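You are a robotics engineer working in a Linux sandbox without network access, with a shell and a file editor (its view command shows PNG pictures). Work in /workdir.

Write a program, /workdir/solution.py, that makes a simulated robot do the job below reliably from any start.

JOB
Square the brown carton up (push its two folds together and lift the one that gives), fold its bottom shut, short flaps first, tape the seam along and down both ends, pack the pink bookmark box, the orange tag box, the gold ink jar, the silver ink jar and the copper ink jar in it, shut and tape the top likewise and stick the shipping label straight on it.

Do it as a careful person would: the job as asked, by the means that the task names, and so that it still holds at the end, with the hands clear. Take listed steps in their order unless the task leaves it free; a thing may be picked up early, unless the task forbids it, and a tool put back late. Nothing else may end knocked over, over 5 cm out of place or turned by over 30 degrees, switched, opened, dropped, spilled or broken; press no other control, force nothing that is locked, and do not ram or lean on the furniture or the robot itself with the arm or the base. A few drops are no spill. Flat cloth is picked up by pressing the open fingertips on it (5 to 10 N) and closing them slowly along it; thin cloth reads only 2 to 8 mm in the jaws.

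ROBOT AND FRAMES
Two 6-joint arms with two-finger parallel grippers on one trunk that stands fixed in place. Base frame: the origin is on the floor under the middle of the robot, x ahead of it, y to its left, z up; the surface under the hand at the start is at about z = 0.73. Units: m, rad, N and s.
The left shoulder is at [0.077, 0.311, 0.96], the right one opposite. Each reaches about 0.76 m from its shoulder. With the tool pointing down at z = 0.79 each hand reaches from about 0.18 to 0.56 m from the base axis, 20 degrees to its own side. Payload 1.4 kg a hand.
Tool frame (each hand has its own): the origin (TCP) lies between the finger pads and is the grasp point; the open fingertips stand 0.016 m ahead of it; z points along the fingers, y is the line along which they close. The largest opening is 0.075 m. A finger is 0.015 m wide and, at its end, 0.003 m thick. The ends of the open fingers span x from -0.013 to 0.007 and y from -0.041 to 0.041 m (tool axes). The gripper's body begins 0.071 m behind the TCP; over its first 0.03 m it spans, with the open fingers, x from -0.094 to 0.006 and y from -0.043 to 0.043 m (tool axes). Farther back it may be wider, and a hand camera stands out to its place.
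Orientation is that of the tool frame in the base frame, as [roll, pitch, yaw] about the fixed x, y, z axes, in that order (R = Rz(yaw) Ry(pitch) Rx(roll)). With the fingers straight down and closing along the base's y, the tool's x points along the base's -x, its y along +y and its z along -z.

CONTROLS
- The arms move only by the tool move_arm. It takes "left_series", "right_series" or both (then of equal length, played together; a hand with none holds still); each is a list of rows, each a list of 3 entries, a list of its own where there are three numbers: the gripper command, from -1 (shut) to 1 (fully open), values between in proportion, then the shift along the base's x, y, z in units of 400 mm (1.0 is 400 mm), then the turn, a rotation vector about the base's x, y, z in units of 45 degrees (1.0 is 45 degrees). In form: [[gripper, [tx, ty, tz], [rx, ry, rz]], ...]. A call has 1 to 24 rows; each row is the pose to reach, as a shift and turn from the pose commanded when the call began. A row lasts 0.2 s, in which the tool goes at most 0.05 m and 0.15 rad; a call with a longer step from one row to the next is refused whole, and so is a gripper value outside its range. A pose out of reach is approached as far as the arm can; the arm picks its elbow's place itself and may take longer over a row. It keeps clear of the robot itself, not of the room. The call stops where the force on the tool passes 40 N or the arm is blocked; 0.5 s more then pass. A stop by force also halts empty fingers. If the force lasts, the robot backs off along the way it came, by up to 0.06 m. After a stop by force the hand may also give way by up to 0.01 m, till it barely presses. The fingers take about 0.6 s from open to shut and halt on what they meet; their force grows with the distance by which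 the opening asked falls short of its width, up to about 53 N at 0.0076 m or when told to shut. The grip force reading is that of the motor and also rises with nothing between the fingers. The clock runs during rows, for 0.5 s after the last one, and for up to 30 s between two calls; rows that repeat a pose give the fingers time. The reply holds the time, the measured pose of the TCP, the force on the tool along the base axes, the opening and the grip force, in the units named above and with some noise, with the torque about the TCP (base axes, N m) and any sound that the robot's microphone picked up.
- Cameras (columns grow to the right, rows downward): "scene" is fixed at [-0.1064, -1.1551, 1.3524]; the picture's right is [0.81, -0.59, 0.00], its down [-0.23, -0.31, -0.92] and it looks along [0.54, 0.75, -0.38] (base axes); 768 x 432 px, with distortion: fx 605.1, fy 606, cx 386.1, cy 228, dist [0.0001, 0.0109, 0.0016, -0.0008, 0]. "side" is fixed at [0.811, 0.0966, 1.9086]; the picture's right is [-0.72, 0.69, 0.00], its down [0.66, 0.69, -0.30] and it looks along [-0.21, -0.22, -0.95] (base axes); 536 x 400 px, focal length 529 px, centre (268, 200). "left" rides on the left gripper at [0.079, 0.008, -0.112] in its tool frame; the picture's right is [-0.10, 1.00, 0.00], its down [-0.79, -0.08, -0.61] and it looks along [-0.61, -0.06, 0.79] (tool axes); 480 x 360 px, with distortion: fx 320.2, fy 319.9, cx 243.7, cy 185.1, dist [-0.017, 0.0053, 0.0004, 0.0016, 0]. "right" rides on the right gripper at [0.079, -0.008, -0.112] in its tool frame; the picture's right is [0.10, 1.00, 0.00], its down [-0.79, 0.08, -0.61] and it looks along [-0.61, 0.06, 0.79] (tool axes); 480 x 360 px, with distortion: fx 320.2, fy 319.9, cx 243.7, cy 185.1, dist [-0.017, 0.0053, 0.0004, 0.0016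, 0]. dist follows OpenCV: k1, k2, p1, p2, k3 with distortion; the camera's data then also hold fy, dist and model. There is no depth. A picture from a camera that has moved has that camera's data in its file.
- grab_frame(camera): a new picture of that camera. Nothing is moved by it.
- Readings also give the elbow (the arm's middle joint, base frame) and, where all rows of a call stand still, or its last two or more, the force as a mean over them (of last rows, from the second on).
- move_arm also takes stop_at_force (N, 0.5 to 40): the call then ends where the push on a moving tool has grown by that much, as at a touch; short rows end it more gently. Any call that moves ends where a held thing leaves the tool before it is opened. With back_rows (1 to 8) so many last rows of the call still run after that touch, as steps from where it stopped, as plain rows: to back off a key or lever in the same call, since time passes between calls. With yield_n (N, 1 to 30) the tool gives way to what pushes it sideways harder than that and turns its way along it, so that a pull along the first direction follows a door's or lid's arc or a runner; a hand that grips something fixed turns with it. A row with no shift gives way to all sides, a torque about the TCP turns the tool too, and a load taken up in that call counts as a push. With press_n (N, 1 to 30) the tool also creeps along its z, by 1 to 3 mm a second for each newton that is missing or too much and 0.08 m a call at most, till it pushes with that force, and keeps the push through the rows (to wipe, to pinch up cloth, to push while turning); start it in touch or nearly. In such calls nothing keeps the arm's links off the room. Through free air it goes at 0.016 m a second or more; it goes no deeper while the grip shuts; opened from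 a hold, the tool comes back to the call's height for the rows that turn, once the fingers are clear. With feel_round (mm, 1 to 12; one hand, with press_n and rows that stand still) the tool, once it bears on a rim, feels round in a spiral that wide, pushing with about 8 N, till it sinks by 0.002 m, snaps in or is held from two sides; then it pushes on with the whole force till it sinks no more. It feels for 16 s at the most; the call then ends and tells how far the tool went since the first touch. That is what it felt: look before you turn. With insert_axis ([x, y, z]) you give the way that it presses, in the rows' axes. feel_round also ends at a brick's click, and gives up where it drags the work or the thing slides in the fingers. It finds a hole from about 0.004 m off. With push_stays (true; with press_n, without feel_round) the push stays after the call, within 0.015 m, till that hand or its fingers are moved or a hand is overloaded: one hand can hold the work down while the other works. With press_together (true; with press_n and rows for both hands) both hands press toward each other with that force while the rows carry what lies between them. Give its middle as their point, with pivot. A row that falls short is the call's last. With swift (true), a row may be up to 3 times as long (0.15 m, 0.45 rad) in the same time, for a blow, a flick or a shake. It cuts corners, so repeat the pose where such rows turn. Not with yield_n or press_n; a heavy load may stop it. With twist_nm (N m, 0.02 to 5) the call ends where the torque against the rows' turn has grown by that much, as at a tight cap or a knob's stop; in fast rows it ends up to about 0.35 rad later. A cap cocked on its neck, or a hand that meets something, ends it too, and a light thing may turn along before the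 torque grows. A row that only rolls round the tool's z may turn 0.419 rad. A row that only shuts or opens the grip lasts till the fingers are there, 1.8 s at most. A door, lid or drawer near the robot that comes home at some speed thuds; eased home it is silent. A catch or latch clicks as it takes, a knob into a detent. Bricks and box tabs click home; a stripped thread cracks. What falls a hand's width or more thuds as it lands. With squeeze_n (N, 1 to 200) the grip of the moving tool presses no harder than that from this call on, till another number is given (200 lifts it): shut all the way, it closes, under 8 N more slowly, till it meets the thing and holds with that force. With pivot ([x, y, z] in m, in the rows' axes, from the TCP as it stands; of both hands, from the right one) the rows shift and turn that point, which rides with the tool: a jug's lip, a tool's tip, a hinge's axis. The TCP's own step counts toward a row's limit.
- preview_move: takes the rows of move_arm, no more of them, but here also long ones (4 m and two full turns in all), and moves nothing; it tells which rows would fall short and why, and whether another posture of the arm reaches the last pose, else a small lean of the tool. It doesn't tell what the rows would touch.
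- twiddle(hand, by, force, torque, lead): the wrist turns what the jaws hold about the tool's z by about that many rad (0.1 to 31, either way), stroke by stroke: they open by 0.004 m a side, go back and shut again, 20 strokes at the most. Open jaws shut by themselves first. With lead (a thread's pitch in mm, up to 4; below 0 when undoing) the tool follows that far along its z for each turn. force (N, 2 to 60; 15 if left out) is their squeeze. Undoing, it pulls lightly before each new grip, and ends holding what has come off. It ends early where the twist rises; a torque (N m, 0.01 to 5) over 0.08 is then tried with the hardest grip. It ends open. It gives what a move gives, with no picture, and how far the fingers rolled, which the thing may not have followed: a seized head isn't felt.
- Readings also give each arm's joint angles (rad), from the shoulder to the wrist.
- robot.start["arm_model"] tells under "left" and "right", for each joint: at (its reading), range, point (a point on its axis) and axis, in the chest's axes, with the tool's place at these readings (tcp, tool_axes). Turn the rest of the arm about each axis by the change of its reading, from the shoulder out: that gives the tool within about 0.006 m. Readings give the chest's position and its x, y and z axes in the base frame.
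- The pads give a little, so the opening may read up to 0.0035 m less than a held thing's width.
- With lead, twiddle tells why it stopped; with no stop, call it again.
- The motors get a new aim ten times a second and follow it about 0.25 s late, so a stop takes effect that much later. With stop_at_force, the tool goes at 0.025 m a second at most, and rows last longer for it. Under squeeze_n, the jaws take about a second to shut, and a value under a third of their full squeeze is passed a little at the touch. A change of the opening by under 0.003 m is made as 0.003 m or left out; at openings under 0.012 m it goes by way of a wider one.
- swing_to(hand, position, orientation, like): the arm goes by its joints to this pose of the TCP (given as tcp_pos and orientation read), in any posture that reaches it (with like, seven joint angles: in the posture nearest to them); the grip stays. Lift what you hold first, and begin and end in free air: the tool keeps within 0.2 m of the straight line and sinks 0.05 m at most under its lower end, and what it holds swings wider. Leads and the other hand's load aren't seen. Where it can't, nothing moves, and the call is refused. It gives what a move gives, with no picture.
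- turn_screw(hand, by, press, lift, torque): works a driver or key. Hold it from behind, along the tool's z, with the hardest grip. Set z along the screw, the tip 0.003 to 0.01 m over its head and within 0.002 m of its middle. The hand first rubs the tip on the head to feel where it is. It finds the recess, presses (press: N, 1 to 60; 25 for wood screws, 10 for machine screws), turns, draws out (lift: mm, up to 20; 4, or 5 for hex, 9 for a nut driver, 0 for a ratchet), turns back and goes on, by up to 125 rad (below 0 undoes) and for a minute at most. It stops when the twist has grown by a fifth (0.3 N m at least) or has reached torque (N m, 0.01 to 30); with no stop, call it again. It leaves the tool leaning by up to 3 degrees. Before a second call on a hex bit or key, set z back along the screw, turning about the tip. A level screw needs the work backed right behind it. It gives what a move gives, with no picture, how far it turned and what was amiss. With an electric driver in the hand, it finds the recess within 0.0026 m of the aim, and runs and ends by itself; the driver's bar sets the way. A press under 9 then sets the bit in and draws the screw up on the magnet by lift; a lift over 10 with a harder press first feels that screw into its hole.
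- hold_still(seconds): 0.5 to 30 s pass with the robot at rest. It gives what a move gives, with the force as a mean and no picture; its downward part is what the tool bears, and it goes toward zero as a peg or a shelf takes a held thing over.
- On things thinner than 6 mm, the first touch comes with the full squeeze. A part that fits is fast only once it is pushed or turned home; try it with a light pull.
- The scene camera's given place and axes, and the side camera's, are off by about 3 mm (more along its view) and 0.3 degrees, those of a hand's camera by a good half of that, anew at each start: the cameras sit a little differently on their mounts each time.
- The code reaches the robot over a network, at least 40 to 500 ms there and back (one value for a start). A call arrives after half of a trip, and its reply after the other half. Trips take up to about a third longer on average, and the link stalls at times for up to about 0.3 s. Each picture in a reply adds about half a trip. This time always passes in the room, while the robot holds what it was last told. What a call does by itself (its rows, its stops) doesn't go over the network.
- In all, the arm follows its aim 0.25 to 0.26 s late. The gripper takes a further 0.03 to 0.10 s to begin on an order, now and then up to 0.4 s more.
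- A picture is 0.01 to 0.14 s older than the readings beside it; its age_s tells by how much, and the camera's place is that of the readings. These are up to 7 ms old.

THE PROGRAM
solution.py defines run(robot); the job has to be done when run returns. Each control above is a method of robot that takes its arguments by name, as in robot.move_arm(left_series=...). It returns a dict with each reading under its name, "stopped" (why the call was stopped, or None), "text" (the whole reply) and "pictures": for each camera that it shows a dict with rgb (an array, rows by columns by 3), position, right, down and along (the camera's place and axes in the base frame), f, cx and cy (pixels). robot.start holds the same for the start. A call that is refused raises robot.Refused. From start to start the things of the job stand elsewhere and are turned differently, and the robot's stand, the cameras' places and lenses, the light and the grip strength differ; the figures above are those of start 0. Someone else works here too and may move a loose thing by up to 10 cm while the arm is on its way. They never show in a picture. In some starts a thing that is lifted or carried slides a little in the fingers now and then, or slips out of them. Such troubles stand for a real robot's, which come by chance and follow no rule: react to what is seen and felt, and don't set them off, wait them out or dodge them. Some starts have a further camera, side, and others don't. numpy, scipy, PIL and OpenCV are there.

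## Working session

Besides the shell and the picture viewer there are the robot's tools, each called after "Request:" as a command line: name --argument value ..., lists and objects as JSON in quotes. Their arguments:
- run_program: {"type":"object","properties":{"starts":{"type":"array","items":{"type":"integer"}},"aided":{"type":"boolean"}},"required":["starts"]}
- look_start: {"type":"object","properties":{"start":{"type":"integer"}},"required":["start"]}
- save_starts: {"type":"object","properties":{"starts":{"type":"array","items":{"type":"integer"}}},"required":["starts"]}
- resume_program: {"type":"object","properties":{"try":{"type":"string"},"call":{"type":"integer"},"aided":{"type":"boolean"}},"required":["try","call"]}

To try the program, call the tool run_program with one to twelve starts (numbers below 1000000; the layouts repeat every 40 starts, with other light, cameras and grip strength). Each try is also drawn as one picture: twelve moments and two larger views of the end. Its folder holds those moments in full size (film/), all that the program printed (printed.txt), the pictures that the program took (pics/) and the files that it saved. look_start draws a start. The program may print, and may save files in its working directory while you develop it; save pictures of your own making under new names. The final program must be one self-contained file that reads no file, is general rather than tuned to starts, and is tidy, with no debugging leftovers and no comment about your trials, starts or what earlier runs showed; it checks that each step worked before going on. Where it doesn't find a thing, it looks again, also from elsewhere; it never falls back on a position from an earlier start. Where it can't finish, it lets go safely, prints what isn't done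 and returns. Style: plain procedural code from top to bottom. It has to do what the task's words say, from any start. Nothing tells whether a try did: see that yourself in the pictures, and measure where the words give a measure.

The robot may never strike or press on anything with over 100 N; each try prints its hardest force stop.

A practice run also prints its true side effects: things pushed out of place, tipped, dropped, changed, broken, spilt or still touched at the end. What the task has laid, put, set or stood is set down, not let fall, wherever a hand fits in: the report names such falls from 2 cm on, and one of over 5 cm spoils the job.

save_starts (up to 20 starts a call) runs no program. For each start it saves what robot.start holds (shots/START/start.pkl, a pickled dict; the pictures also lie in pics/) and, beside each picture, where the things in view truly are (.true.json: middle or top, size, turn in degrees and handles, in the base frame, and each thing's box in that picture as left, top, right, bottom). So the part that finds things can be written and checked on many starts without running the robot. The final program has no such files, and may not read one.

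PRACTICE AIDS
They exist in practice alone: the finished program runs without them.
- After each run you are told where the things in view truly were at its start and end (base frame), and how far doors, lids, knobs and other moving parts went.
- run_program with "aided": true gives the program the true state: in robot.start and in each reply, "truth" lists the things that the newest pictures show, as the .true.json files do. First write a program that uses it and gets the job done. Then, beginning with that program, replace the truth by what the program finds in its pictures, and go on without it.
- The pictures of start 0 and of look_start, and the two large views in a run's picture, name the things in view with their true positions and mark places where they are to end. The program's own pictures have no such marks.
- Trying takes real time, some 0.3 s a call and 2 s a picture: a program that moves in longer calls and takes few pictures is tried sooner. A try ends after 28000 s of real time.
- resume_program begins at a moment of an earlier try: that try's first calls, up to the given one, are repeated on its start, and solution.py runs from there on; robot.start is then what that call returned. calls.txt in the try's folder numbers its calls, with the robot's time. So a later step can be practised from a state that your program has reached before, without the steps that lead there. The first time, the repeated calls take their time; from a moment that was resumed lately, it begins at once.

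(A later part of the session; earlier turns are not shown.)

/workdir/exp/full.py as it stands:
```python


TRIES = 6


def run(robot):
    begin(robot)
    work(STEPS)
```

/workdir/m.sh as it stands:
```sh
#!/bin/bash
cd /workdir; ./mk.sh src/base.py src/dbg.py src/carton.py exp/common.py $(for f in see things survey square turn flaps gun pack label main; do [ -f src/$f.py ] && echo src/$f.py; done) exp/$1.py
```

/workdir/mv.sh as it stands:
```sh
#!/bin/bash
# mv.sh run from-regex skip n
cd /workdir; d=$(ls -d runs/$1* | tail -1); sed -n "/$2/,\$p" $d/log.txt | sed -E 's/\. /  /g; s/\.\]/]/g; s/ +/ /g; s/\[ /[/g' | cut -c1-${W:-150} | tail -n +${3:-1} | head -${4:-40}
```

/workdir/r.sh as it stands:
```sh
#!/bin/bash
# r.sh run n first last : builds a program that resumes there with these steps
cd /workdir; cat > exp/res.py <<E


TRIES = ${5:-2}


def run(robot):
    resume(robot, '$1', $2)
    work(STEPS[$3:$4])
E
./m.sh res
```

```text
truly, parts that move: brown carton front bottom flap turns from 90 (shut) to 0 (open) degrees: 0 at the start, -1.5 to 90.3 on the way, 90 at the end; brown carton left bottom flap turns from 90 (shut) to 0 (open) degrees: 0 at the start, 0 to 93.3 on the way, 89.7 at the end; brown carton back bottom flap turns from 90 (shut) to 0 (open) degrees: 0 at the start, -2 to 90.3 on the way, 90 at the end; brown carton left wall turns from 90 (shut) to 0 (open) degrees: 2 at the start, 2 to 135 on the way, 87.9 at the end; brown carton back wall turns from 90 (shut) to 0 (open) degrees: 178 at the start, 45 to 178 on the way, 92.1 at the end; brown carton left top flap turns from 90 (shut) to 0 (open) degrees: 0 at the start, -4.7 to 172 on the way, 92.2 at the end; brown carton front top flap turns from 90 (shut) to 0 (open) degrees: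 0 at the start, -2.1 to 90.3 on the way, 90.2 at the end; brown carton back top flap turns from 90 (shut) to 0 (open) degrees: 0 at the start, -1.5 to 90.3 on the way, 89.9 at the end
While packing the pink bookmark box: the pink bookmark box was moved.
While packing the orange tag box: the orange tag box was moved.
While packing the gold ink jar: the gold ink jar was moved.
While packing the silver ink jar: the silver ink jar was moved.
The carton is packed, taped and labelled.

start 318: the program ran to its end; ended at 1812 s after 900 calls; force stops 0; side effects: none; picture: runs/110_start318/film.png
truly, at the start (base frame, m): brown carton middle [0.51, -0.155, 0.732], turned -90.0 degrees; pink bookmark box middle [0.435, 0.105, 0.746], turned -90.0 degrees; brown carton inside top [0.465, -0.155, 0.808], turned -90.0 degrees; orange tag box middle [0.52, 0.105, 0.75], turned -90.0 degrees; gold ink jar middle [0.598, 0.169, 0.754], turned -90.0 degrees; silver ink jar middle [0.598, 0.105, 0.754], turned -90.0 degrees; copper ink jar middle [0.598, 0.041, 0.754], turned -90.0 degrees; shipping label middle [0.727, 0.04, 0.805], turned -90.0 degrees; brown carton left bottom flap middle [0.425, -0.12, 0.738], turned to 0.0 degrees (shut 90.0, open 0.0); brown carton front bottom flap middle [0.421, -0.155, 0.732], turned to 0.0 degrees (shut 90.0, open 0.0); brown carton left wall middle [0.51, -0.12, 0.738], turned to 2.0 degrees (shut 90.0, open 0.0); brown carton back bottom flap middle [0.421, -0.305, 0.741], turned to 0.0 degrees (shut 90.0, open 0.0); order tray middle [0.515, 0.105, 0.735], turned -90.0 degrees; brown carton right bottom flap middle [0.425, -0.34, 0.734], turned to -0.0 degrees (shut 90.0, open 0.0); brown carton back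 wall middle [0.51, -0.305, 0.741], turned to 178.0 degrees (shut 90.0, open 0.0); brown carton left top flap middle [0.595, -0.12, 0.738], turned to 0.0 degrees (shut 90.0, open 0.0)
truly, at the end (base frame, m): brown carton middle [0.503, -0.153, 0.782], turned -45.0 degrees; pink bookmark box middle [0.488, -0.193, 0.749], turned 135.0 degrees; brown carton inside top [0.449, -0.207, 0.738], turned -45.0 degrees; orange tag box middle [0.453, -0.252, 0.753], turned 128.0 degrees; gold ink jar middle [0.52, -0.24, 0.781], turned 160.0 degrees; shipping label middle [0.469, -0.19, 0.835], turned -134.0 degrees; brown carton back top flap middle [0.423, -0.236, 0.833], turned to 90.0 degrees (shut 90.0, open 0.0); brown carton back wall middle [0.396, -0.263, 0.782], turned to 90.8 degrees (shut 90.0, open 0.0); brown carton right top flap middle [0.501, -0.26, 0.829], turned to 89.9 degrees (shut 90.0, open 0.0); brown carton right wall middle [0.528, -0.287, 0.782], turned to 89.2 degrees (shut 90.0, open 0.0); brown carton front top flap middle [0.476, -0.18, 0.833], turned to 90.2 degrees (shut 90.0, open 0.0); brown carton left top flap middle [0.397, -0.156, 0.827], turned to 92.6 degrees (shut 90.0, open 0.0); brown carton back bottom flap middle [0.423, -0.236, 0.732], turned to 90.0 degrees (shut 90.0, open 0.0); brown carton right bottom flap middle [0.501, -0.26, 0.735], turned to 89.7 degrees (shut 90.0, open 0.0); red tape gun middle [0.58, -0.55, 0.759], turned 10.0 degrees; brown carton left wall middle [0.37, -0.129, 0.782], turned to 89.2 degrees (shut 90.0, open 0.0)
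truly, parts that move: brown carton left bottom flap turns from 90 (shut) to 0 (open) degrees: 0 at the start, 0 to 96.5 on the way, 89.7 at the end; brown carton front bottom flap turns from 90 (shut) to 0 (open) degrees: 0 at the start, -1.8 to 90.3 on the way, 90 at the end; brown carton left wall turns from 90 (shut) to 0 (open) degrees: 2 at the start, 2 to 135 on the way, 89.2 at the end; brown carton back bottom flap turns from 90 (shut) to 0 (open) degrees: 0 at the start, -2.8 to 90.3 on the way, 90 at the end; brown carton right bottom flap turns from 90 (shut) to 0 (open) degrees: -0 at the start, -4.2 to 172 on the way, 89.7 at the end; brown carton back wall turns from 90 (shut) to 0 (open) degrees: 178 at the start, 45 to 178 on the way, 90.8 at the end; brown carton left top flap turns from 90 (shut) to 0 (open) degrees: 0 at the start, -2.5 to 172 on the way, 92.6 at the end; brown carton front top flap turns from 90 (shut) to 0 (open) degrees: 0 at the start, -2.2 to 90.3 on the way, 90.2 at the end
The carton is packed, taped and labelled.

start 288: the program ran to its end; ended at 2114 s after 983 calls; force stops 0; side effects: none; picture: runs/110_start288/film.png
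truly, at the start (base frame, m): brown carton middle [0.433, -0.097, 0.732], turned -64.0 degrees; pink bookmark box middle [0.385, 0.155, 0.746], turned -90.0 degrees; brown carton inside top [0.393, -0.116, 0.808], turned -64.0 degrees; orange tag box middle [0.47, 0.155, 0.75], turned -90.0 degrees; gold ink jar middle [0.548, 0.219, 0.754], turned -90.0 degrees; silver ink jar middle [0.548, 0.155, 0.754], turned -90.0 degrees; copper ink jar middle [0.548, 0.091, 0.754], turned -90.0 degrees; shipping label middle [0.677, 0.09, 0.805], turned -90.0 degrees; brown carton front bottom flap middle [0.353, -0.136, 0.732], turned to 0.0 degrees (shut 90.0, open 0.0); brown carton left bottom flap middle [0.341, -0.102, 0.738], turned to 0.0 degrees (shut 90.0, open 0.0); brown carton left wall middle [0.417, -0.065, 0.738], turned to 2.0 degrees (shut 90.0, open 0.0); brown carton back bottom flap middle [0.419, -0.27, 0.741], turned to 0.0 degrees (shut 90.0, open 0.0); brown carton back wall middle [0.499, -0.231, 0.741], turned to 178.0 degrees (shut 90.0, open 0.0); brown carton right bottom flap middle [0.438, -0.3, 0.734], turned to -0.0 degrees (shut 90.0, open 0.0); brown carton left top flap middle [0.493, -0.028, 0.738], turned to 0.0 degrees (shut 90.0, open 0.0); brown carton front top flap middle [0.512, -0.058, 0.732], turned to 0.0 degrees (shut 90.0, open 0.0)
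truly, at the end (base frame, m): brown carton middle [0.501, -0.145, 0.782], turned -46.0 degrees; pink bookmark box middle [0.494, -0.187, 0.749], turned -45.0 degrees; orange tag box middle [0.466, -0.257, 0.753], turned 133.0 degrees; gold ink jar middle [0.521, -0.233, 0.781], turned 115.0 degrees; silver ink jar middle [0.486, -0.196, 0.781], turned 120.0 degrees; shipping label middle [0.466, -0.179, 0.835], turned -136.0 degrees; brown carton back top flap middle [0.421, -0.228, 0.833], turned to 90.0 degrees (shut 90.0, open 0.0); brown carton back wall middle [0.393, -0.255, 0.782], turned to 91.5 degrees (shut 90.0, open 0.0); brown carton right top flap middle [0.498, -0.253, 0.829], turned to 89.9 degrees (shut 90.0, open 0.0); brown carton right wall middle [0.525, -0.28, 0.782], turned to 88.5 degrees (shut 90.0, open 0.0); red tape gun middle [0.523, -0.53, 0.759], turned 15.0 degrees; brown carton front top flap middle [0.473, -0.172, 0.833], turned to 90.2 degrees (shut 90.0, open 0.0); brown carton left top flap middle [0.396, -0.147, 0.827], turned to 93.0 degrees (shut 90.0, open 0.0); brown carton back bottom flap middle [0.421, -0.228, 0.732], turned to 90.0 degrees (shut 90.0, open 0.0); order tray middle [0.465, 0.155, 0.735], turned -90.0 degrees; brown carton right bottom flap middle [0.498, -0.253, 0.735], turned to 89.7 degrees (shut 90.0, open 0.0)
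truly, parts that move: brown carton front bottom flap turns from 90 (shut) to 0 (open) degrees: 0 at the start, -0.1 to 90.3 on the way, 89.9 at the end; brown carton left bottom flap turns from 90 (shut) to 0 (open) degrees: 0 at the start, -1.4 to 98.2 on the way, 89.7 at the end; brown carton left wall turns from 90 (shut) to 0 (open) degrees: 2 at the start, 2 to 135 on the way, 88.5 at the end; brown carton back bottom flap turns from 90 (shut) to 0 (open) degrees: 0 at the start, -1.4 to 90 on the way, 90 at the end; brown carton back wall turns from 90 (shut) to 0 (open) degrees: 178 at the start, 45 to 178 on the way, 91.5 at the end; brown carton right bottom flap turns from 90 (shut) to 0 (open) degrees: -0 at the start, -2.5 to 172 on the way, 89.7 at the end; brown carton left top flap turns from 90 (shut) to 0 (open) degrees: 0 at the start, -5.1 to 172 on the way, 93 at the end; brown carton front top flap turns from 90 (shut) to 0 (open) degrees: 0 at the start, -2.1 to 90.3 on the way, 90.2 at the end
While shutting and taping the bottom: the tape gun slipped from the fingers.
While shutting and taping the bottom: the tape does not run down both ends.
The carton is packed, taped and labelled.

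start 290: the program ran to its end; ended at 1664 s after 856 calls; force stops 0; side effects: none; picture: runs/110_start290/film.png
truly, at the start (base frame, m): brown carton middle [0.409, -0.17, 0.732], turned -84.0 degrees; pink bookmark box middle [0.343, 0.115, 0.746], turned -91.0 degrees; brown carton inside top [0.365, -0.174, 0.808], turned -84.0 degrees; orange tag box middle [0.428, 0.114, 0.75], turned -91.0 degrees; gold ink jar middle [0.507, 0.176, 0.754], turned -91.0 degrees; silver ink jar middle [0.506, 0.112, 0.754], turned -91.0 degrees; copper ink jar middle [0.505, 0.048, 0.754], turned -91.0 degrees; shipping label middle [0.64, 0.039, 0.805], turned -92.0 degrees; brown carton left bottom flap middle [0.321, -0.143, 0.738], turned to 0.0 degrees (shut 90.0, open 0.0); brown carton front bottom flap middle [0.321, -0.179, 0.732], turned to 0.0 degrees (shut 90.0, open 0.0); brown carton left wall middle [0.406, -0.135, 0.738], turned to 2.0 degrees (shut 90.0, open 0.0); brown carton back bottom flap middle [0.335, -0.328, 0.741], turned to 0.0 degrees (shut 90.0, open 0.0); brown carton left top flap middle [0.49, -0.127, 0.738], turned to 0.0 degrees (shut 90.0, open 0.0); brown carton back wall middle [0.424, -0.319, 0.741], turned to 178.0 degrees (shut 90.0, open 0.0); brown carton right bottom flap middle [0.343, -0.362, 0.734], turned to -0.0 degrees (shut 90.0, open 0.0); brown carton front top flap middle [0.498, -0.161, 0.732], turned to 0.0 degrees (shut 90.0, open 0.0)
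truly, at the end (base frame, m): brown carton middle [0.492, -0.143, 0.782], turned -48.0 degrees; brown carton inside top [0.435, -0.195, 0.738], turned -48.0 degrees; orange tag box middle [0.452, -0.25, 0.753], turned 132.0 degrees; silver ink jar middle [0.476, -0.196, 0.781], turned 115.0 degrees; shipping label middle [0.46, -0.181, 0.835], turned -139.0 degrees; brown carton back top flap middle [0.41, -0.224, 0.833], turned to 89.9 degrees (shut 90.0, open 0.0); brown carton right top flap middle [0.485, -0.253, 0.829], turned to 89.9 degrees (shut 90.0, open 0.0); brown carton back wall middle [0.381, -0.25, 0.782], turned to 92.2 degrees (shut 90.0, open 0.0); red tape gun middle [0.459, -0.574, 0.759], turned 1.0 degrees; brown carton right wall middle [0.511, -0.28, 0.782], turned to 87.8 degrees (shut 90.0, open 0.0); brown carton front top flap middle [0.464, -0.169, 0.833], turned to 90.2 degrees (shut 90.0, open 0.0); brown carton left top flap middle [0.389, -0.141, 0.827], turned to 92.8 degrees (shut 90.0, open 0.0); brown carton back bottom flap middle [0.41, -0.224, 0.732], turned to 90.0 degrees (shut 90.0, open 0.0); orange t-shirt middle [0.651, 0.353, 0.766], its own corners (two of the hem, then the upper outer ends) [[0.655, 0.274, 0.735], [0.647, 0.346, 0.735], [0.749, 0.402, 0.735], [0.574, 0.298, 0.735]], the middle of its top edge [0.674, 0.437, 0.739], 21% lying open; order tray middle [0.423, 0.114, 0.735], turned -91.0 degrees; shirt basket middle [0.66, 0.35, 0.772], turned 0.0 degrees
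truly, parts that move: brown carton left bottom flap turns from 90 (shut) to 0 (open) degrees: 0 at the start, -1.5 to 99.1 on the way, 89.7 at the end; brown carton front bottom flap turns from 90 (shut) to 0 (open) degrees: 0 at the start, 0 to 90.3 on the way, 90 at the end; brown carton left wall turns from 90 (shut) to 0 (open) degrees: 2 at the start, 2 to 135 on the way, 87.8 at the end; brown carton back bottom flap turns from 90 (shut) to 0 (open) degrees: 0 at the start, -1.9 to 90 on the way, 90 at the end; brown carton left top flap turns from 90 (shut) to 0 (open) degrees: 0 at the start, -4.5 to 172 on the way, 92.8 at the end; brown carton back wall turns from 90 (shut) to 0 (open) degrees: 178 at the start, 45 to 178 on the way, 92.2 at the end; brown carton right bottom flap turns from 90 (shut) to 0 (open) degrees: -0 at the start, -3.1 to 172 on the way, 89.7 at the end; brown carton front top flap turns from 90 (shut) to 0 (open) degrees: 0 at the start, -2.3 to 90.3 on the way, 90.2 at the end
The carton is packed, taped and labelled.

start 303: the program ran to its end; ended at 1676 s after 875 calls; force stops 0; side effects: none; picture: runs/110_start303/film.png
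truly, at the start (base frame, m): brown carton middle [0.373, -0.184, 0.732], turned -91.0 degrees; pink bookmark box middle [0.278, 0.048, 0.746], turned -91.0 degrees; brown carton inside top [0.328, -0.183, 0.808], turned -91.0 degrees; orange tag box middle [0.363, 0.047, 0.75], turned -91.0 degrees; gold ink jar middle [0.442, 0.109, 0.754], turned -91.0 degrees; silver ink jar middle [0.441, 0.045, 0.754], turned -91.0 degrees; copper ink jar middle [0.439, -0.019, 0.754], turned -91.0 degrees; shipping label middle [0.557, -0.015, 0.805], turned -83.0 degrees; order tray middle [0.358, 0.047, 0.735], turned -91.0 degrees; brown carton front bottom flap middle [0.284, -0.182, 0.732], turned to 0.0 degrees (shut 90.0, open 0.0); brown carton left bottom flap middle [0.288, -0.147, 0.738], turned to 0.0 degrees (shut 90.0, open 0.0); brown carton left wall middle [0.373, -0.148, 0.738], turned to 2.0 degrees (shut 90.0, open 0.0); brown carton back bottom flap middle [0.281, -0.332, 0.741], turned to 0.0 degrees (shut 90.0, open 0.0); brown carton back wall middle [0.37, -0.333, 0.741], turned to 178.0 degrees (shut 90.0, open 0.0); brown carton right bottom flap middle [0.284, -0.367, 0.734], turned to -0.0 degrees (shut 90.0, open 0.0); brown carton left top flap middle [0.458, -0.15, 0.738], turned to 0.0 degrees (shut 90.0, open 0.0)
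truly, at the end (base frame, m): brown carton middle [0.509, -0.158, 0.782], turned -53.0 degrees; pink bookmark box middle [0.485, -0.199, 0.749], turned 127.0 degrees; orange tag box middle [0.443, -0.252, 0.753], turned 124.0 degrees; gold ink jar middle [0.513, -0.246, 0.781], turned 165.0 degrees; silver ink jar middle [0.483, -0.207, 0.781], turned 22.0 degrees; copper ink jar middle [0.463, -0.269, 0.789], turned -153.0 degrees; shipping label middle [0.473, -0.185, 0.835], turned -143.0 degrees; brown carton back top flap middle [0.42, -0.232, 0.833], turned to 89.9 degrees (shut 90.0, open 0.0); brown carton right top flap middle [0.491, -0.266, 0.829], turned to 89.9 degrees (shut 90.0, open 0.0); brown carton back wall middle [0.389, -0.254, 0.782], turned to 92.5 degrees (shut 90.0, open 0.0); brown carton right wall middle [0.515, -0.296, 0.782], turned to 87.5 degrees (shut 90.0, open 0.0); red tape gun middle [0.396, -0.647, 0.759], turned 16.0 degrees; brown carton front top flap middle [0.478, -0.18, 0.833], turned to 90.2 degrees (shut 90.0, open 0.0); orange t-shirt middle [0.601, 0.303, 0.766], its own corners (two of the hem, then the upper outer ends) [[0.605, 0.224, 0.735], [0.597, 0.296, 0.735], [0.699, 0.352, 0.735], [0.524, 0.248, 0.735]], the middle of its top edge [0.624, 0.387, 0.739], 21% lying open; brown carton left top flap middle [0.406, -0.146, 0.826], turned to 94.0 degrees (shut 90.0, open 0.0); brown carton back bottom flap middle [0.42, -0.232, 0.732], turned to 90.0 degrees (shut 90.0, open 0.0)
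truly, parts that move: brown carton front bottom flap turns from 90 (shut) to 0 (open) degrees: 0 at the start, 0 to 90.3 on the way, 90 at the end; brown carton left bottom flap turns from 90 (shut) to 0 (open) degrees: 0 at the start, -2.2 to 114.4 on the way, 89.7 at the end; brown carton left wall turns from 90 (shut) to 0 (open) degrees: 2 at the start, 2 to 135 on the way, 87.5 at the end; brown carton back bottom flap turns from 90 (shut) to 0 (open) degrees: 0 at the start, -5.1 to 90.3 on the way, 90 at the end; brown carton back wall turns from 90 (shut) to 0 (open) degrees: 178 at the start, 45 to 178 on the way, 92.5 at the end; brown carton right bottom flap turns from 90 (shut) to 0 (open) degrees: -0 at the start, -4.7 to 172 on the way, 89.7 at the end; brown carton left top flap turns from 90 (shut) to 0 (open) degrees: 0 at the start, -4.4 to 172 on the way, 94 at the end; brown carton front top flap turns from 90 (shut) to 0 (open) degrees: 0 at the start, -2.1 to 90.3 on the way, 90.2 at the end
The carton is packed, taped and labelled.

start 306: the program ran to its end; ended at 1827 s after 973 calls; force stops 0; side effects: none; picture: runs/110_start306/film.png
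truly, at the start (base frame, m): brown carton middle [0.417, -0.093, 0.732], turned 5.0 degrees; pink bookmark box middle [0.34, 0.206, 0.746], turned -92.0 degrees; brown carton inside top [0.421, -0.137, 0.808], turned 5.0 degrees; orange tag box middle [0.425, 0.202, 0.75], turned -92.0 degrees; gold ink jar middle [0.505, 0.263, 0.754], turned -92.0 degrees; silver ink jar middle [0.503, 0.199, 0.754], turned -92.0 degrees; copper ink jar middle [0.5, 0.136, 0.754], turned -92.0 degrees; shipping label middle [0.637, 0.125, 0.805], turned -70.0 degrees; brown carton left wall middle [0.382, -0.096, 0.738], turned to 2.0 degrees (shut 90.0, open 0.0); brown carton left bottom flap middle [0.389, -0.18, 0.738], turned to 0.0 degrees (shut 90.0, open 0.0); brown carton left top flap middle [0.375, -0.011, 0.738], turned to 0.0 degrees (shut 90.0, open 0.0); brown carton front bottom flap middle [0.425, -0.181, 0.732], turned to 0.0 degrees (shut 90.0, open 0.0); brown carton front top flap middle [0.409, -0.004, 0.732], turned to 0.0 degrees (shut 90.0, open 0.0); brown carton back wall middle [0.566, -0.08, 0.741], turned to 178.0 degrees (shut 90.0, open 0.0); brown carton back bottom flap middle [0.574, -0.168, 0.741], turned to 0.0 degrees (shut 90.0, open 0.0); brown carton back top flap middle [0.559, 0.009, 0.741], turned to 0.0 degrees (shut 90.0, open 0.0)
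truly, at the end (base frame, m): brown carton middle [0.48, -0.142, 0.782], turned -39.0 degrees; pink bookmark box middle [0.468, -0.185, 0.749], turned -38.0 degrees; brown carton inside top [0.432, -0.202, 0.738], turned -39.0 degrees; orange tag box middle [0.453, -0.258, 0.753], turned -40.0 degrees; gold ink jar middle [0.515, -0.23, 0.781], turned 118.0 degrees; silver ink jar middle [0.473, -0.198, 0.781], turned 123.0 degrees; copper ink jar middle [0.47, -0.266, 0.789], turned 161.0 degrees; shipping label middle [0.447, -0.178, 0.835], turned -130.0 degrees; brown carton back top flap middle [0.406, -0.231, 0.833], turned to 90.1 degrees (shut 90.0, open 0.0); red tape gun middle [0.473, -0.478, 0.759], turned -1.0 degrees; brown carton back wall middle [0.382, -0.261, 0.782], turned to 89.3 degrees (shut 90.0, open 0.0); brown carton right top flap middle [0.489, -0.247, 0.829], turned to 89.9 degrees (shut 90.0, open 0.0); order tray middle [0.42, 0.203, 0.735], turned -92.0 degrees; brown carton right wall middle [0.518, -0.272, 0.782], turned to 90.7 degrees (shut 90.0, open 0.0); brown carton front top flap middle [0.456, -0.172, 0.833], turned to 90.2 degrees (shut 90.0, open 0.0); brown carton left top flap middle [0.373, -0.156, 0.828], turned to 91.1 degrees (shut 90.0, open 0.0)
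truly, parts that move: brown carton left wall turns from 90 (shut) to 0 (open) degrees: 2 at the start, 2 to 135 on the way, 90.7 at the end; brown carton left bottom flap turns from 90 (shut) to 0 (open) degrees: 0 at the start, -0.7 to 90 on the way, 89.7 at the end; brown carton left top flap turns from 90 (shut) to 0 (open) degrees: 0 at the start, -0.8 to 172 on the way, 91.1 at the end; brown carton front bottom flap turns from 90 (shut) to 0 (open) degrees: 0 at the start, -2.1 to 90.3 on the way, 90 at the end; brown carton front top flap turns from 90 (shut) to 0 (open) degrees: 0 at the start, -2 to 90.3 on the way, 90.2 at the end; brown carton back wall turns from 90 (shut) to 0 (open) degrees: 178 at the start, 45 to 178 on the way, 89.3 at the end; brown carton back bottom flap turns from 90 (shut) to 0 (open) degrees: 0 at the start, -2.6 to 90 on the way, 90 at the end; brown carton back top flap turns from 90 (shut) to 0 (open) degrees: 0 at the start, -3.6 to 90.3 on the way, 90.1 at the end
While packing the pink bookmark box: the right arm was stopped on its way.
While packing the pink bookmark box: the pink bookmark box was moved.
While packing the orange tag box: the orange tag box slipped from the fingers.
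The carton is packed, taped and labelled.

start 297: the program ran to its end; ended at 1011 s after 492 calls; force stops 0; side effects: none; picture: runs/110_start297/film.png
truly, at the start (base frame, m): pink bookmark box middle [0.278, 0.007, 0.746], turned -90.0 degrees; brown carton inside top [0.307, -0.238, 0.808], turned -99.0 degrees; orange tag box middle [0.363, 0.006, 0.75], turned -90.0 degrees; gold ink jar middle [0.441, 0.07, 0.754], turned -90.0 degrees; silver ink jar middle [0.441, 0.006, 0.754], turned -90.0 degrees; copper ink jar middle [0.441, -0.058, 0.754], turned -90.0 degrees; shipping label middle [0.586, -0.064, 0.805], turned -92.0 degrees; brown carton left wall middle [0.356, -0.211, 0.738], turned to 2.0 degrees (shut 90.0, open 0.0); brown carton back wall middle [0.326, -0.394, 0.741], turned to 178.0 degrees (shut 90.0, open 0.0); brown carton front top flap middle [0.438, -0.26, 0.732], turned to 0.0 degrees (shut 90.0, open 0.0); brown carton left top flap middle [0.44, -0.225, 0.738], turned to 0.0 degrees (shut 90.0, open 0.0); brown carton front bottom flap middle [0.263, -0.231, 0.732], turned to 0.0 degrees (shut 90.0, open 0.0); brown carton left bottom flap middle [0.272, -0.197, 0.738], turned to 0.0 degrees (shut 90.0, open 0.0); brown carton back top flap middle [0.414, -0.408, 0.741], turned to 0.0 degrees (shut 90.0, open 0.0); brown carton back bottom flap middle [0.239, -0.379, 0.741], turned to 0.0 degrees (shut 90.0, open 0.0); brown carton right wall middle [0.321, -0.428, 0.734], turned to 2.0 degrees (shut 90.0, open 0.0)
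truly, at the end (base frame, m): brown carton middle [0.492, -0.196, 0.856], turned 126.0 degrees; pink bookmark box middle [0.278, 0.007, 0.746], turned -90.0 degrees; brown carton inside top [0.43, -0.241, 0.901], turned 126.0 degrees; orange tag box middle [0.363, 0.006, 0.75], turned -90.0 degrees; gold ink jar middle [0.441, 0.07, 0.754], turned -90.0 degrees; silver ink jar middle [0.441, 0.006, 0.754], turned -90.0 degrees; copper ink jar middle [0.441, -0.058, 0.754], turned -90.0 degrees; shipping label middle [0.586, -0.064, 0.805], turned -92.0 degrees; brown carton back bottom flap middle [0.371, -0.292, 0.945], turned to -1.4 degrees (shut 90.0, open 0.0); brown carton left bottom flap middle [0.475, -0.306, 0.914], turned to 73.7 degrees (shut 90.0, open 0.0); brown carton back wall middle [0.372, -0.292, 0.856], turned to 87.5 degrees (shut 90.0, open 0.0); brown carton left wall middle [0.498, -0.335, 0.856], turned to 92.5 degrees (shut 90.0, open 0.0); brown carton front bottom flap middle [0.483, -0.203, 0.943], turned to 18.2 degrees (shut 90.0, open 0.0); brown carton right bottom flap middle [0.39, -0.182, 0.894], turned to 104.0 degrees (shut 90.0, open 0.0); brown carton back top flap middle [0.372, -0.292, 0.768], turned to 0.2 degrees (shut 90.0, open 0.0); brown carton left top flap middle [0.497, -0.334, 0.772], turned to 1.2 degrees (shut 90.0, open 0.0)
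truly, parts that move: brown carton left wall turns from 90 (shut) to 0 (open) degrees: 2 at the start, 2 to 135 on the way, 92.5 at the end; brown carton back wall turns from 90 (shut) to 0 (open) degrees: 178 at the start, 45 to 178 on the way, 87.5 at the end; brown carton front top flap turns from 90 (shut) to 0 (open) degrees: 0 at the start, -8.8 to 2.4 on the way, 1 at the end; brown carton left top flap turns from 90 (shut) to 0 (open) degrees: 0 at the start, 0 to 1.4 on the way, 1.2 at the end; brown carton front bottom flap turns from 90 (shut) to 0 (open) degrees: 0 at the start, -0.1 to 50.6 on the way, 18.2 at the end; brown carton left bottom flap turns from 90 (shut) to 0 (open) degrees: 0 at the start, -1.2 to 125.2 on the way, 73.7 at the end; brown carton back top flap turns from 90 (shut) to 0 (open) degrees: 0 at the start, -1.8 to 3.3 on the way, 0.2 at the end; brown carton back bottom flap turns from 90 (shut) to 0 (open) degrees: 0 at the start, -13 to 4.9 on the way, -1.4 at the end
While shutting and taping the bottom: the flap does not fold.
While shutting and taping the bottom: the fingers missed the flap.
While shutting and taping the bottom: the fingers missed the flap.
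While shutting and taping the bottom: the fingers missed the flap.
While shutting and taping the bottom: the fingers missed the flap.
While shutting and taping the bottom: the fingers missed the flap.
Not done: shutting and taping the bottom; turning the carton over; packing the pink bookmark box; packing the orange tag box; packing the gold ink jar; packing the silver ink jar; packing the copper ink jar; shutting and taping the top; taking the label; laying the label on; pressing the label on; putting the tape gun back.

start 298: the program ran to its end; ended at 2289 s after 995 calls; force stops 0; side effects: order label is still touched; picture: runs/110_start298/film.png
truly, at the start (base frame, m): brown carton middle [0.403, -0.201, 0.732], turned -104.0 degrees; pink bookmark box middle [0.338, 0.05, 0.746], turned -92.0 degrees; brown carton inside top [0.36, -0.19, 0.808], turned -104.0 degrees; orange tag box middle [0.423, 0.047, 0.75], turned -92.0 degrees; gold ink jar middle [0.503, 0.109, 0.754], turned -92.0 degrees; silver ink jar middle [0.501, 0.045, 0.754], turned -92.0 degrees; copper ink jar middle [0.499, -0.019, 0.754], turned -92.0 degrees; shipping label middle [0.653, -0.008, 0.805], turned -93.0 degrees; brown carton left bottom flap middle [0.33, -0.146, 0.738], turned to 0.0 degrees (shut 90.0, open 0.0); brown carton front bottom flap middle [0.317, -0.179, 0.732], turned to 0.0 degrees (shut 90.0, open 0.0); brown carton left wall middle [0.412, -0.167, 0.738], turned to 2.0 degrees (shut 90.0, open 0.0); brown carton left top flap middle [0.494, -0.188, 0.738], turned to 0.0 degrees (shut 90.0, open 0.0); brown carton front top flap middle [0.489, -0.223, 0.732], turned to 0.0 degrees (shut 90.0, open 0.0); brown carton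 back bottom flap middle [0.28, -0.324, 0.741], turned to 0.0 degrees (shut 90.0, open 0.0); brown carton back wall middle [0.366, -0.346, 0.741], turned to 178.0 degrees (shut 90.0, open 0.0); brown carton right bottom flap middle [0.275, -0.359, 0.734], turned to -0.0 degrees (shut 90.0, open 0.0)
truly, at the end (base frame, m): brown carton middle [0.498, -0.161, 0.782], turned -48.0 degrees; pink bookmark box middle [0.478, -0.204, 0.749], turned 131.0 degrees; orange tag box middle [0.44, -0.261, 0.753], turned -55.0 degrees; silver ink jar middle [0.477, -0.213, 0.781], turned -123.0 degrees; shipping label middle [0.39, 0.354, 0.951], turned 10.0 degrees; brown carton back top flap middle [0.416, -0.243, 0.833], turned to 90.1 degrees (shut 90.0, open 0.0); brown carton right top flap middle [0.491, -0.271, 0.829], turned to 89.9 degrees (shut 90.0, open 0.0); brown carton back wall middle [0.387, -0.268, 0.782], turned to 92.5 degrees (shut 90.0, open 0.0); red tape gun middle [0.425, -0.596, 0.759], turned 44.0 degrees; brown carton right wall middle [0.517, -0.298, 0.782], turned to 87.5 degrees (shut 90.0, open 0.0); brown carton front top flap middle [0.469, -0.187, 0.833], turned to 90.2 degrees (shut 90.0, open 0.0); brown carton left top flap middle [0.395, -0.159, 0.828], turned to 92.4 degrees (shut 90.0, open 0.0); brown carton back bottom flap middle [0.416, -0.243, 0.732], turned to 90.0 degrees (shut 90.0, open 0.0); brown carton right bottom flap middle [0.491, -0.271, 0.735], turned to 89.7 degrees (shut 90.0, open 0.0); orange t-shirt middle [0.651, 0.304, 0.766], its own corners (two of the hem, then the upper outer ends) [[0.655, 0.225, 0.735], [0.647, 0.297, 0.735], [0.749, 0.353, 0.735], [0.574, 0.249, 0.735]], the middle of its top edge [0.674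, 0.388, 0.739], 20% lying open; brown carton left wall middle [0.368, -0.131, 0.782], turned to 87.5 degrees (shut 90.0, open 0.0)
truly, parts that move: brown carton left bottom flap turns from 90 (shut) to 0 (open) degrees: 0 at the start, -0.6 to 103.6 on the way, 89.7 at the end; brown carton front bottom flap turns from 90 (shut) to 0 (open) degrees: 0 at the start, 0 to 90.3 on the way, 90 at the end; brown carton left wall turns from 90 (shut) to 0 (open) degrees: 2 at the start, 2 to 135 on the way, 87.5 at the end; brown carton left top flap turns from 90 (shut) to 0 (open) degrees: 0 at the start, -3.8 to 172 on the way, 92.4 at the end; brown carton front top flap turns from 90 (shut) to 0 (open) degrees: 0 at the start, -2.5 to 90.3 on the way, 90.2 at the end; brown carton back bottom flap turns from 90 (shut) to 0 (open) degrees: 0 at the start, -16.5 to 90.3 on the way, 90 at the end; brown carton back wall turns from 90 (shut) to 0 (open) degrees: 178 at the start, 45 to 178 on the way, 92.5 at the end; brown carton right bottom flap turns from 90 (shut) to 0 (open) degrees: -0 at the start, -4.8 to 172 on the way, 89.7 at the end
While taking the label: the fingers missed the label.
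While taking the label: the shipping label is not to be found.
While taking the label: the shipping label is not to be found.
While taking the label: the shipping label is not to be found.
While taking the label: the shipping label is not to be found.
While taking the label: the shipping label is not to be found.
Not done: taking the label; laying the label on; pressing the label on; putting the tape gun back.

start 314: the program ran to its end; ended at 1541 s after 834 calls; force stops 0; side effects: none; picture: runs/110_start314/film.png
truly, at the start (base frame, m): brown carton middle [0.399, -0.267, 0.732], turned -52.0 degrees; pink bookmark box middle [0.285, 0.005, 0.746], turned -90.0 degrees; brown carton inside top [0.364, -0.295, 0.808], turned -52.0 degrees; orange tag box middle [0.37, 0.005, 0.75], turned -90.0 degrees; gold ink jar middle [0.448, 0.069, 0.754], turned -90.0 degrees; silver ink jar middle [0.448, 0.005, 0.754], turned -90.0 degrees; copper ink jar middle [0.448, -0.059, 0.754], turned -90.0 degrees; shipping label middle [0.58, -0.073, 0.805], turned -83.0 degrees; brown carton left bottom flap middle [0.311, -0.293, 0.738], turned to 0.0 degrees (shut 90.0, open 0.0); brown carton front bottom flap middle [0.329, -0.323, 0.732], turned to 0.0 degrees (shut 90.0, open 0.0); brown carton left wall middle [0.377, -0.24, 0.738], turned to 2.0 degrees (shut 90.0, open 0.0); brown carton left top flap middle [0.444, -0.187, 0.738], turned to 0.0 degrees (shut 90.0, open 0.0); brown carton front top flap middle [0.468, -0.212, 0.732], turned to 0.0 degrees (shut 90.0, open 0.0); brown carton back bottom flap middle [0.423, -0.44, 0.741], turned to 0.0 degrees (shut 90.0, open 0.0); brown carton back wall middle [0.492, -0.385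, 0.741], turned to 178.0 degrees (shut 90.0, open 0.0); brown carton right bottom flap middle [0.448, -0.465, 0.734], turned to -0.0 degrees (shut 90.0, open 0.0)
truly, at the end (base frame, m): brown carton middle [0.511, -0.207, 0.782], turned -51.0 degrees; pink bookmark box middle [0.489, -0.249, 0.749], turned 131.0 degrees; brown carton inside top [0.452, -0.256, 0.738], turned -51.0 degrees; orange tag box middle [0.45, -0.304, 0.753], turned 124.0 degrees; gold ink jar middle [0.526, -0.297, 0.781], turned 170.0 degrees; silver ink jar middle [0.491, -0.256, 0.781], turned 174.0 degrees; copper ink jar middle [0.473, -0.324, 0.789], turned -149.0 degrees; shipping label middle [0.479, -0.237, 0.835], turned -140.0 degrees; brown carton back top flap middle [0.425, -0.284, 0.833], turned to 89.9 degrees (shut 90.0, open 0.0); brown carton right top flap middle [0.499, -0.315, 0.829], turned to 89.9 degrees (shut 90.0, open 0.0); brown carton back wall middle [0.395, -0.308, 0.782], turned to 91.8 degrees (shut 90.0, open 0.0); brown carton right wall middle [0.524, -0.344, 0.782], turned to 88.2 degrees (shut 90.0, open 0.0); brown carton front top flap middle [0.482, -0.231, 0.833], turned to 90.2 degrees (shut 90.0, open 0.0); brown carton back bottom flap middle [0.425, -0.284, 0.732], turned to 90.0 degrees (shut 90.0, open 0.0); orange t-shirt middle [0.601, 0.253, 0.766], its own corners (two of the hem, then the upper outer ends) [[0.605, 0.174, 0.735], [0.597, 0.246, 0.735], [0.699, 0.302, 0.735], [0.524, 0.198, 0.735]], the middle of its top edge [0.624, 0.337, 0.739], 21% lying open; red tape gun middle [0.411, -0.683, 0.759], turned -4.0 degrees
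truly, parts that move: brown carton left bottom flap turns from 90 (shut) to 0 (open) degrees: 0 at the start, -0.5 to 95.8 on the way, 89.7 at the end; brown carton front bottom flap turns from 90 (shut) to 0 (open) degrees: 0 at the start, -0.2 to 90.3 on the way, 90 at the end; brown carton left wall turns from 90 (shut) to 0 (open) degrees: 2 at the start, 2 to 135 on the way, 88.2 at the end; brown carton left top flap turns from 90 (shut) to 0 (open) degrees: 0 at the start, -4.8 to 172 on the way, 90.8 at the end; brown carton front top flap turns from 90 (shut) to 0 (open) degrees: 0 at the start, -2.1 to 90.3 on the way, 90.2 at the end; brown carton back bottom flap turns from 90 (shut) to 0 (open) degrees: 0 at the start, -8.2 to 90.3 on the way, 90 at the end; brown carton back wall turns from 90 (shut) to 0 (open) degrees: 178 at the start, 45 to 178 on the way, 91.8 at the end; brown carton right bottom flap turns from 90 (shut) to 0 (open) degrees: -0 at the start, -3.8 to 172 on the way, 89.7 at the end
While shutting and taping the bottom: the right arm was stopped on its way.
While turning the carton over: the carton is not as it should be.
The carton is packed, taped and labelled.

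start 316: the program ran to its end; ended at 2026 s after 995 calls; force stops 0; side effects: none; picture: runs/110_start316/film.png
truly, at the start (base frame, m): brown carton middle [0.51, -0.155, 0.732], turned -90.0 degrees; pink bookmark box middle [0.435, 0.105, 0.746], turned -90.0 degrees; brown carton inside top [0.465, -0.155, 0.808], turned -90.0 degrees; orange tag box middle [0.52, 0.105, 0.75], turned -90.0 degrees; gold ink jar middle [0.598, 0.169, 0.754], turned -90.0 degrees; silver ink jar middle [0.598, 0.105, 0.754], turned -90.0 degrees; copper ink jar middle [0.598, 0.041, 0.754], turned -90.0 degrees; shipping label middle [0.727, 0.04, 0.805], turned -90.0 degrees; brown carton front bottom flap middle [0.421, -0.155, 0.732], turned to 0.0 degrees (shut 90.0, open 0.0); brown carton left bottom flap middle [0.425, -0.12, 0.738], turned to 0.0 degrees (shut 90.0, open 0.0); brown carton back bottom flap middle [0.421, -0.305, 0.741], turned to 0.0 degrees (shut 90.0, open 0.0); brown carton right bottom flap middle [0.425, -0.34, 0.734], turned to -0.0 degrees (shut 90.0, open 0.0); brown carton left wall middle [0.51, -0.12, 0.738], turned to 2.0 degrees (shut 90.0, open 0.0); order tray middle [0.515, 0.105, 0.735], turned -90.0 degrees; brown carton back wall middle [0.51, -0.305, 0.741], turned to 178.0 degrees (shut 90.0, open 0.0); brown carton right wall middle [0.51, -0.34, 0.734], turned to 2.0 degrees (shut 90.0, open 0.0)
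truly, at the end (base frame, m): brown carton middle [0.508, -0.146, 0.782], turned -45.0 degrees; shipping label middle [0.48, -0.18, 0.835], turned -133.0 degrees; brown carton back top flap middle [0.429, -0.23, 0.833], turned to 90.0 degrees (shut 90.0, open 0.0); brown carton back wall middle [0.402, -0.257, 0.782], turned to 91.5 degrees (shut 90.0, open 0.0); brown carton right top flap middle [0.507, -0.254, 0.829], turned to 89.9 degrees (shut 90.0, open 0.0); brown carton right wall middle [0.535, -0.28, 0.782], turned to 88.5 degrees (shut 90.0, open 0.0); brown carton front top flap middle [0.481, -0.173, 0.833], turned to 90.2 degrees (shut 90.0, open 0.0); brown carton left top flap middle [0.404, -0.149, 0.827], turned to 92.7 degrees (shut 90.0, open 0.0); brown carton back bottom flap middle [0.429, -0.23, 0.732], turned to 90.0 degrees (shut 90.0, open 0.0); red tape gun middle [0.581, -0.55, 0.759], turned 10.0 degrees; brown carton left wall middle [0.376, -0.123, 0.782], turned to 88.5 degrees (shut 90.0, open 0.0); order tray middle [0.515, 0.105, 0.735], turned -90.0 degrees; orange t-shirt middle [0.751, 0.353, 0.766], its own corners (two of the hem, then the upper outer ends) [[0.755, 0.274, 0.735], [0.747, 0.346, 0.735], [0.849, 0.402, 0.735], [0.674, 0.298, 0.735]], the middle of its top edge [0.774, 0.437, 0.739], 21% lying open
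truly, parts that move: brown carton front bottom flap turns from 90 (shut) to 0 (open) degrees: 0 at the start, -0.8 to 90.3 on the way, 90 at the end; brown carton left bottom flap turns from 90 (shut) to 0 (open) degrees: 0 at the start, -1.6 to 101.9 on the way, 89.7 at the end; brown carton back bottom flap turns from 90 (shut) to 0 (open) degrees: 0 at the start, -18.1 to 90.3 on the way, 90 at the end; brown carton right bottom flap turns from 90 (shut) to 0 (open) degrees: -0 at the start, -4.9 to 172 on the way, 89.8 at the end; brown carton left wall turns from 90 (shut) to 0 (open) degrees: 2 at the start, 2 to 135 on the way, 88.5 at the end; brown carton back wall turns from 90 (shut) to 0 (open) degrees: 178 at the start, 45 to 178 on the way, 91.5 at the end; brown carton right wall turns from 90 (shut) to 0 (open) degrees: 2 at the start, 2 to 135 on the way, 88.5 at the end; brown carton left top flap turns from 90 (shut) to 0 (open) degrees: 0 at the start, -4.3 to 172 on the way, 92.7 at the end
While shutting and taping the top: the right arm was stopped on its way.
While taking the label: the fingers missed the label.
The carton is packed, taped and labelled.
```

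```bash
cd /workdir && ls && wc -l src/*.py dbg.py carton.py exp/common.py exp/full.py && cat m.sh r.sh mv.sh
```

```text
__pycache__
cl.sh
exp
last.sh
lg.sh
m.sh
mk.sh
mv.sh
old
pics
r.sh
runs
sees.sh
shots
solution.py
sq.sh
src
start0
tools
v
   590 src/base.py
    75 src/carton.py
    74 src/dbg.py
   199 src/flaps.py
   201 src/gun.py
   117 src/label.py
    74 src/main.py
   189 src/pack.py
   264 src/see.py
   230 src/square.py
   142 src/survey.py
   263 src/things.py
   110 src/turn.py
    53 exp/common.py
     8 exp/full.py
  2589 totalwc: dbg.py: No such file or directory
wc: carton.py: No such file or directory
```

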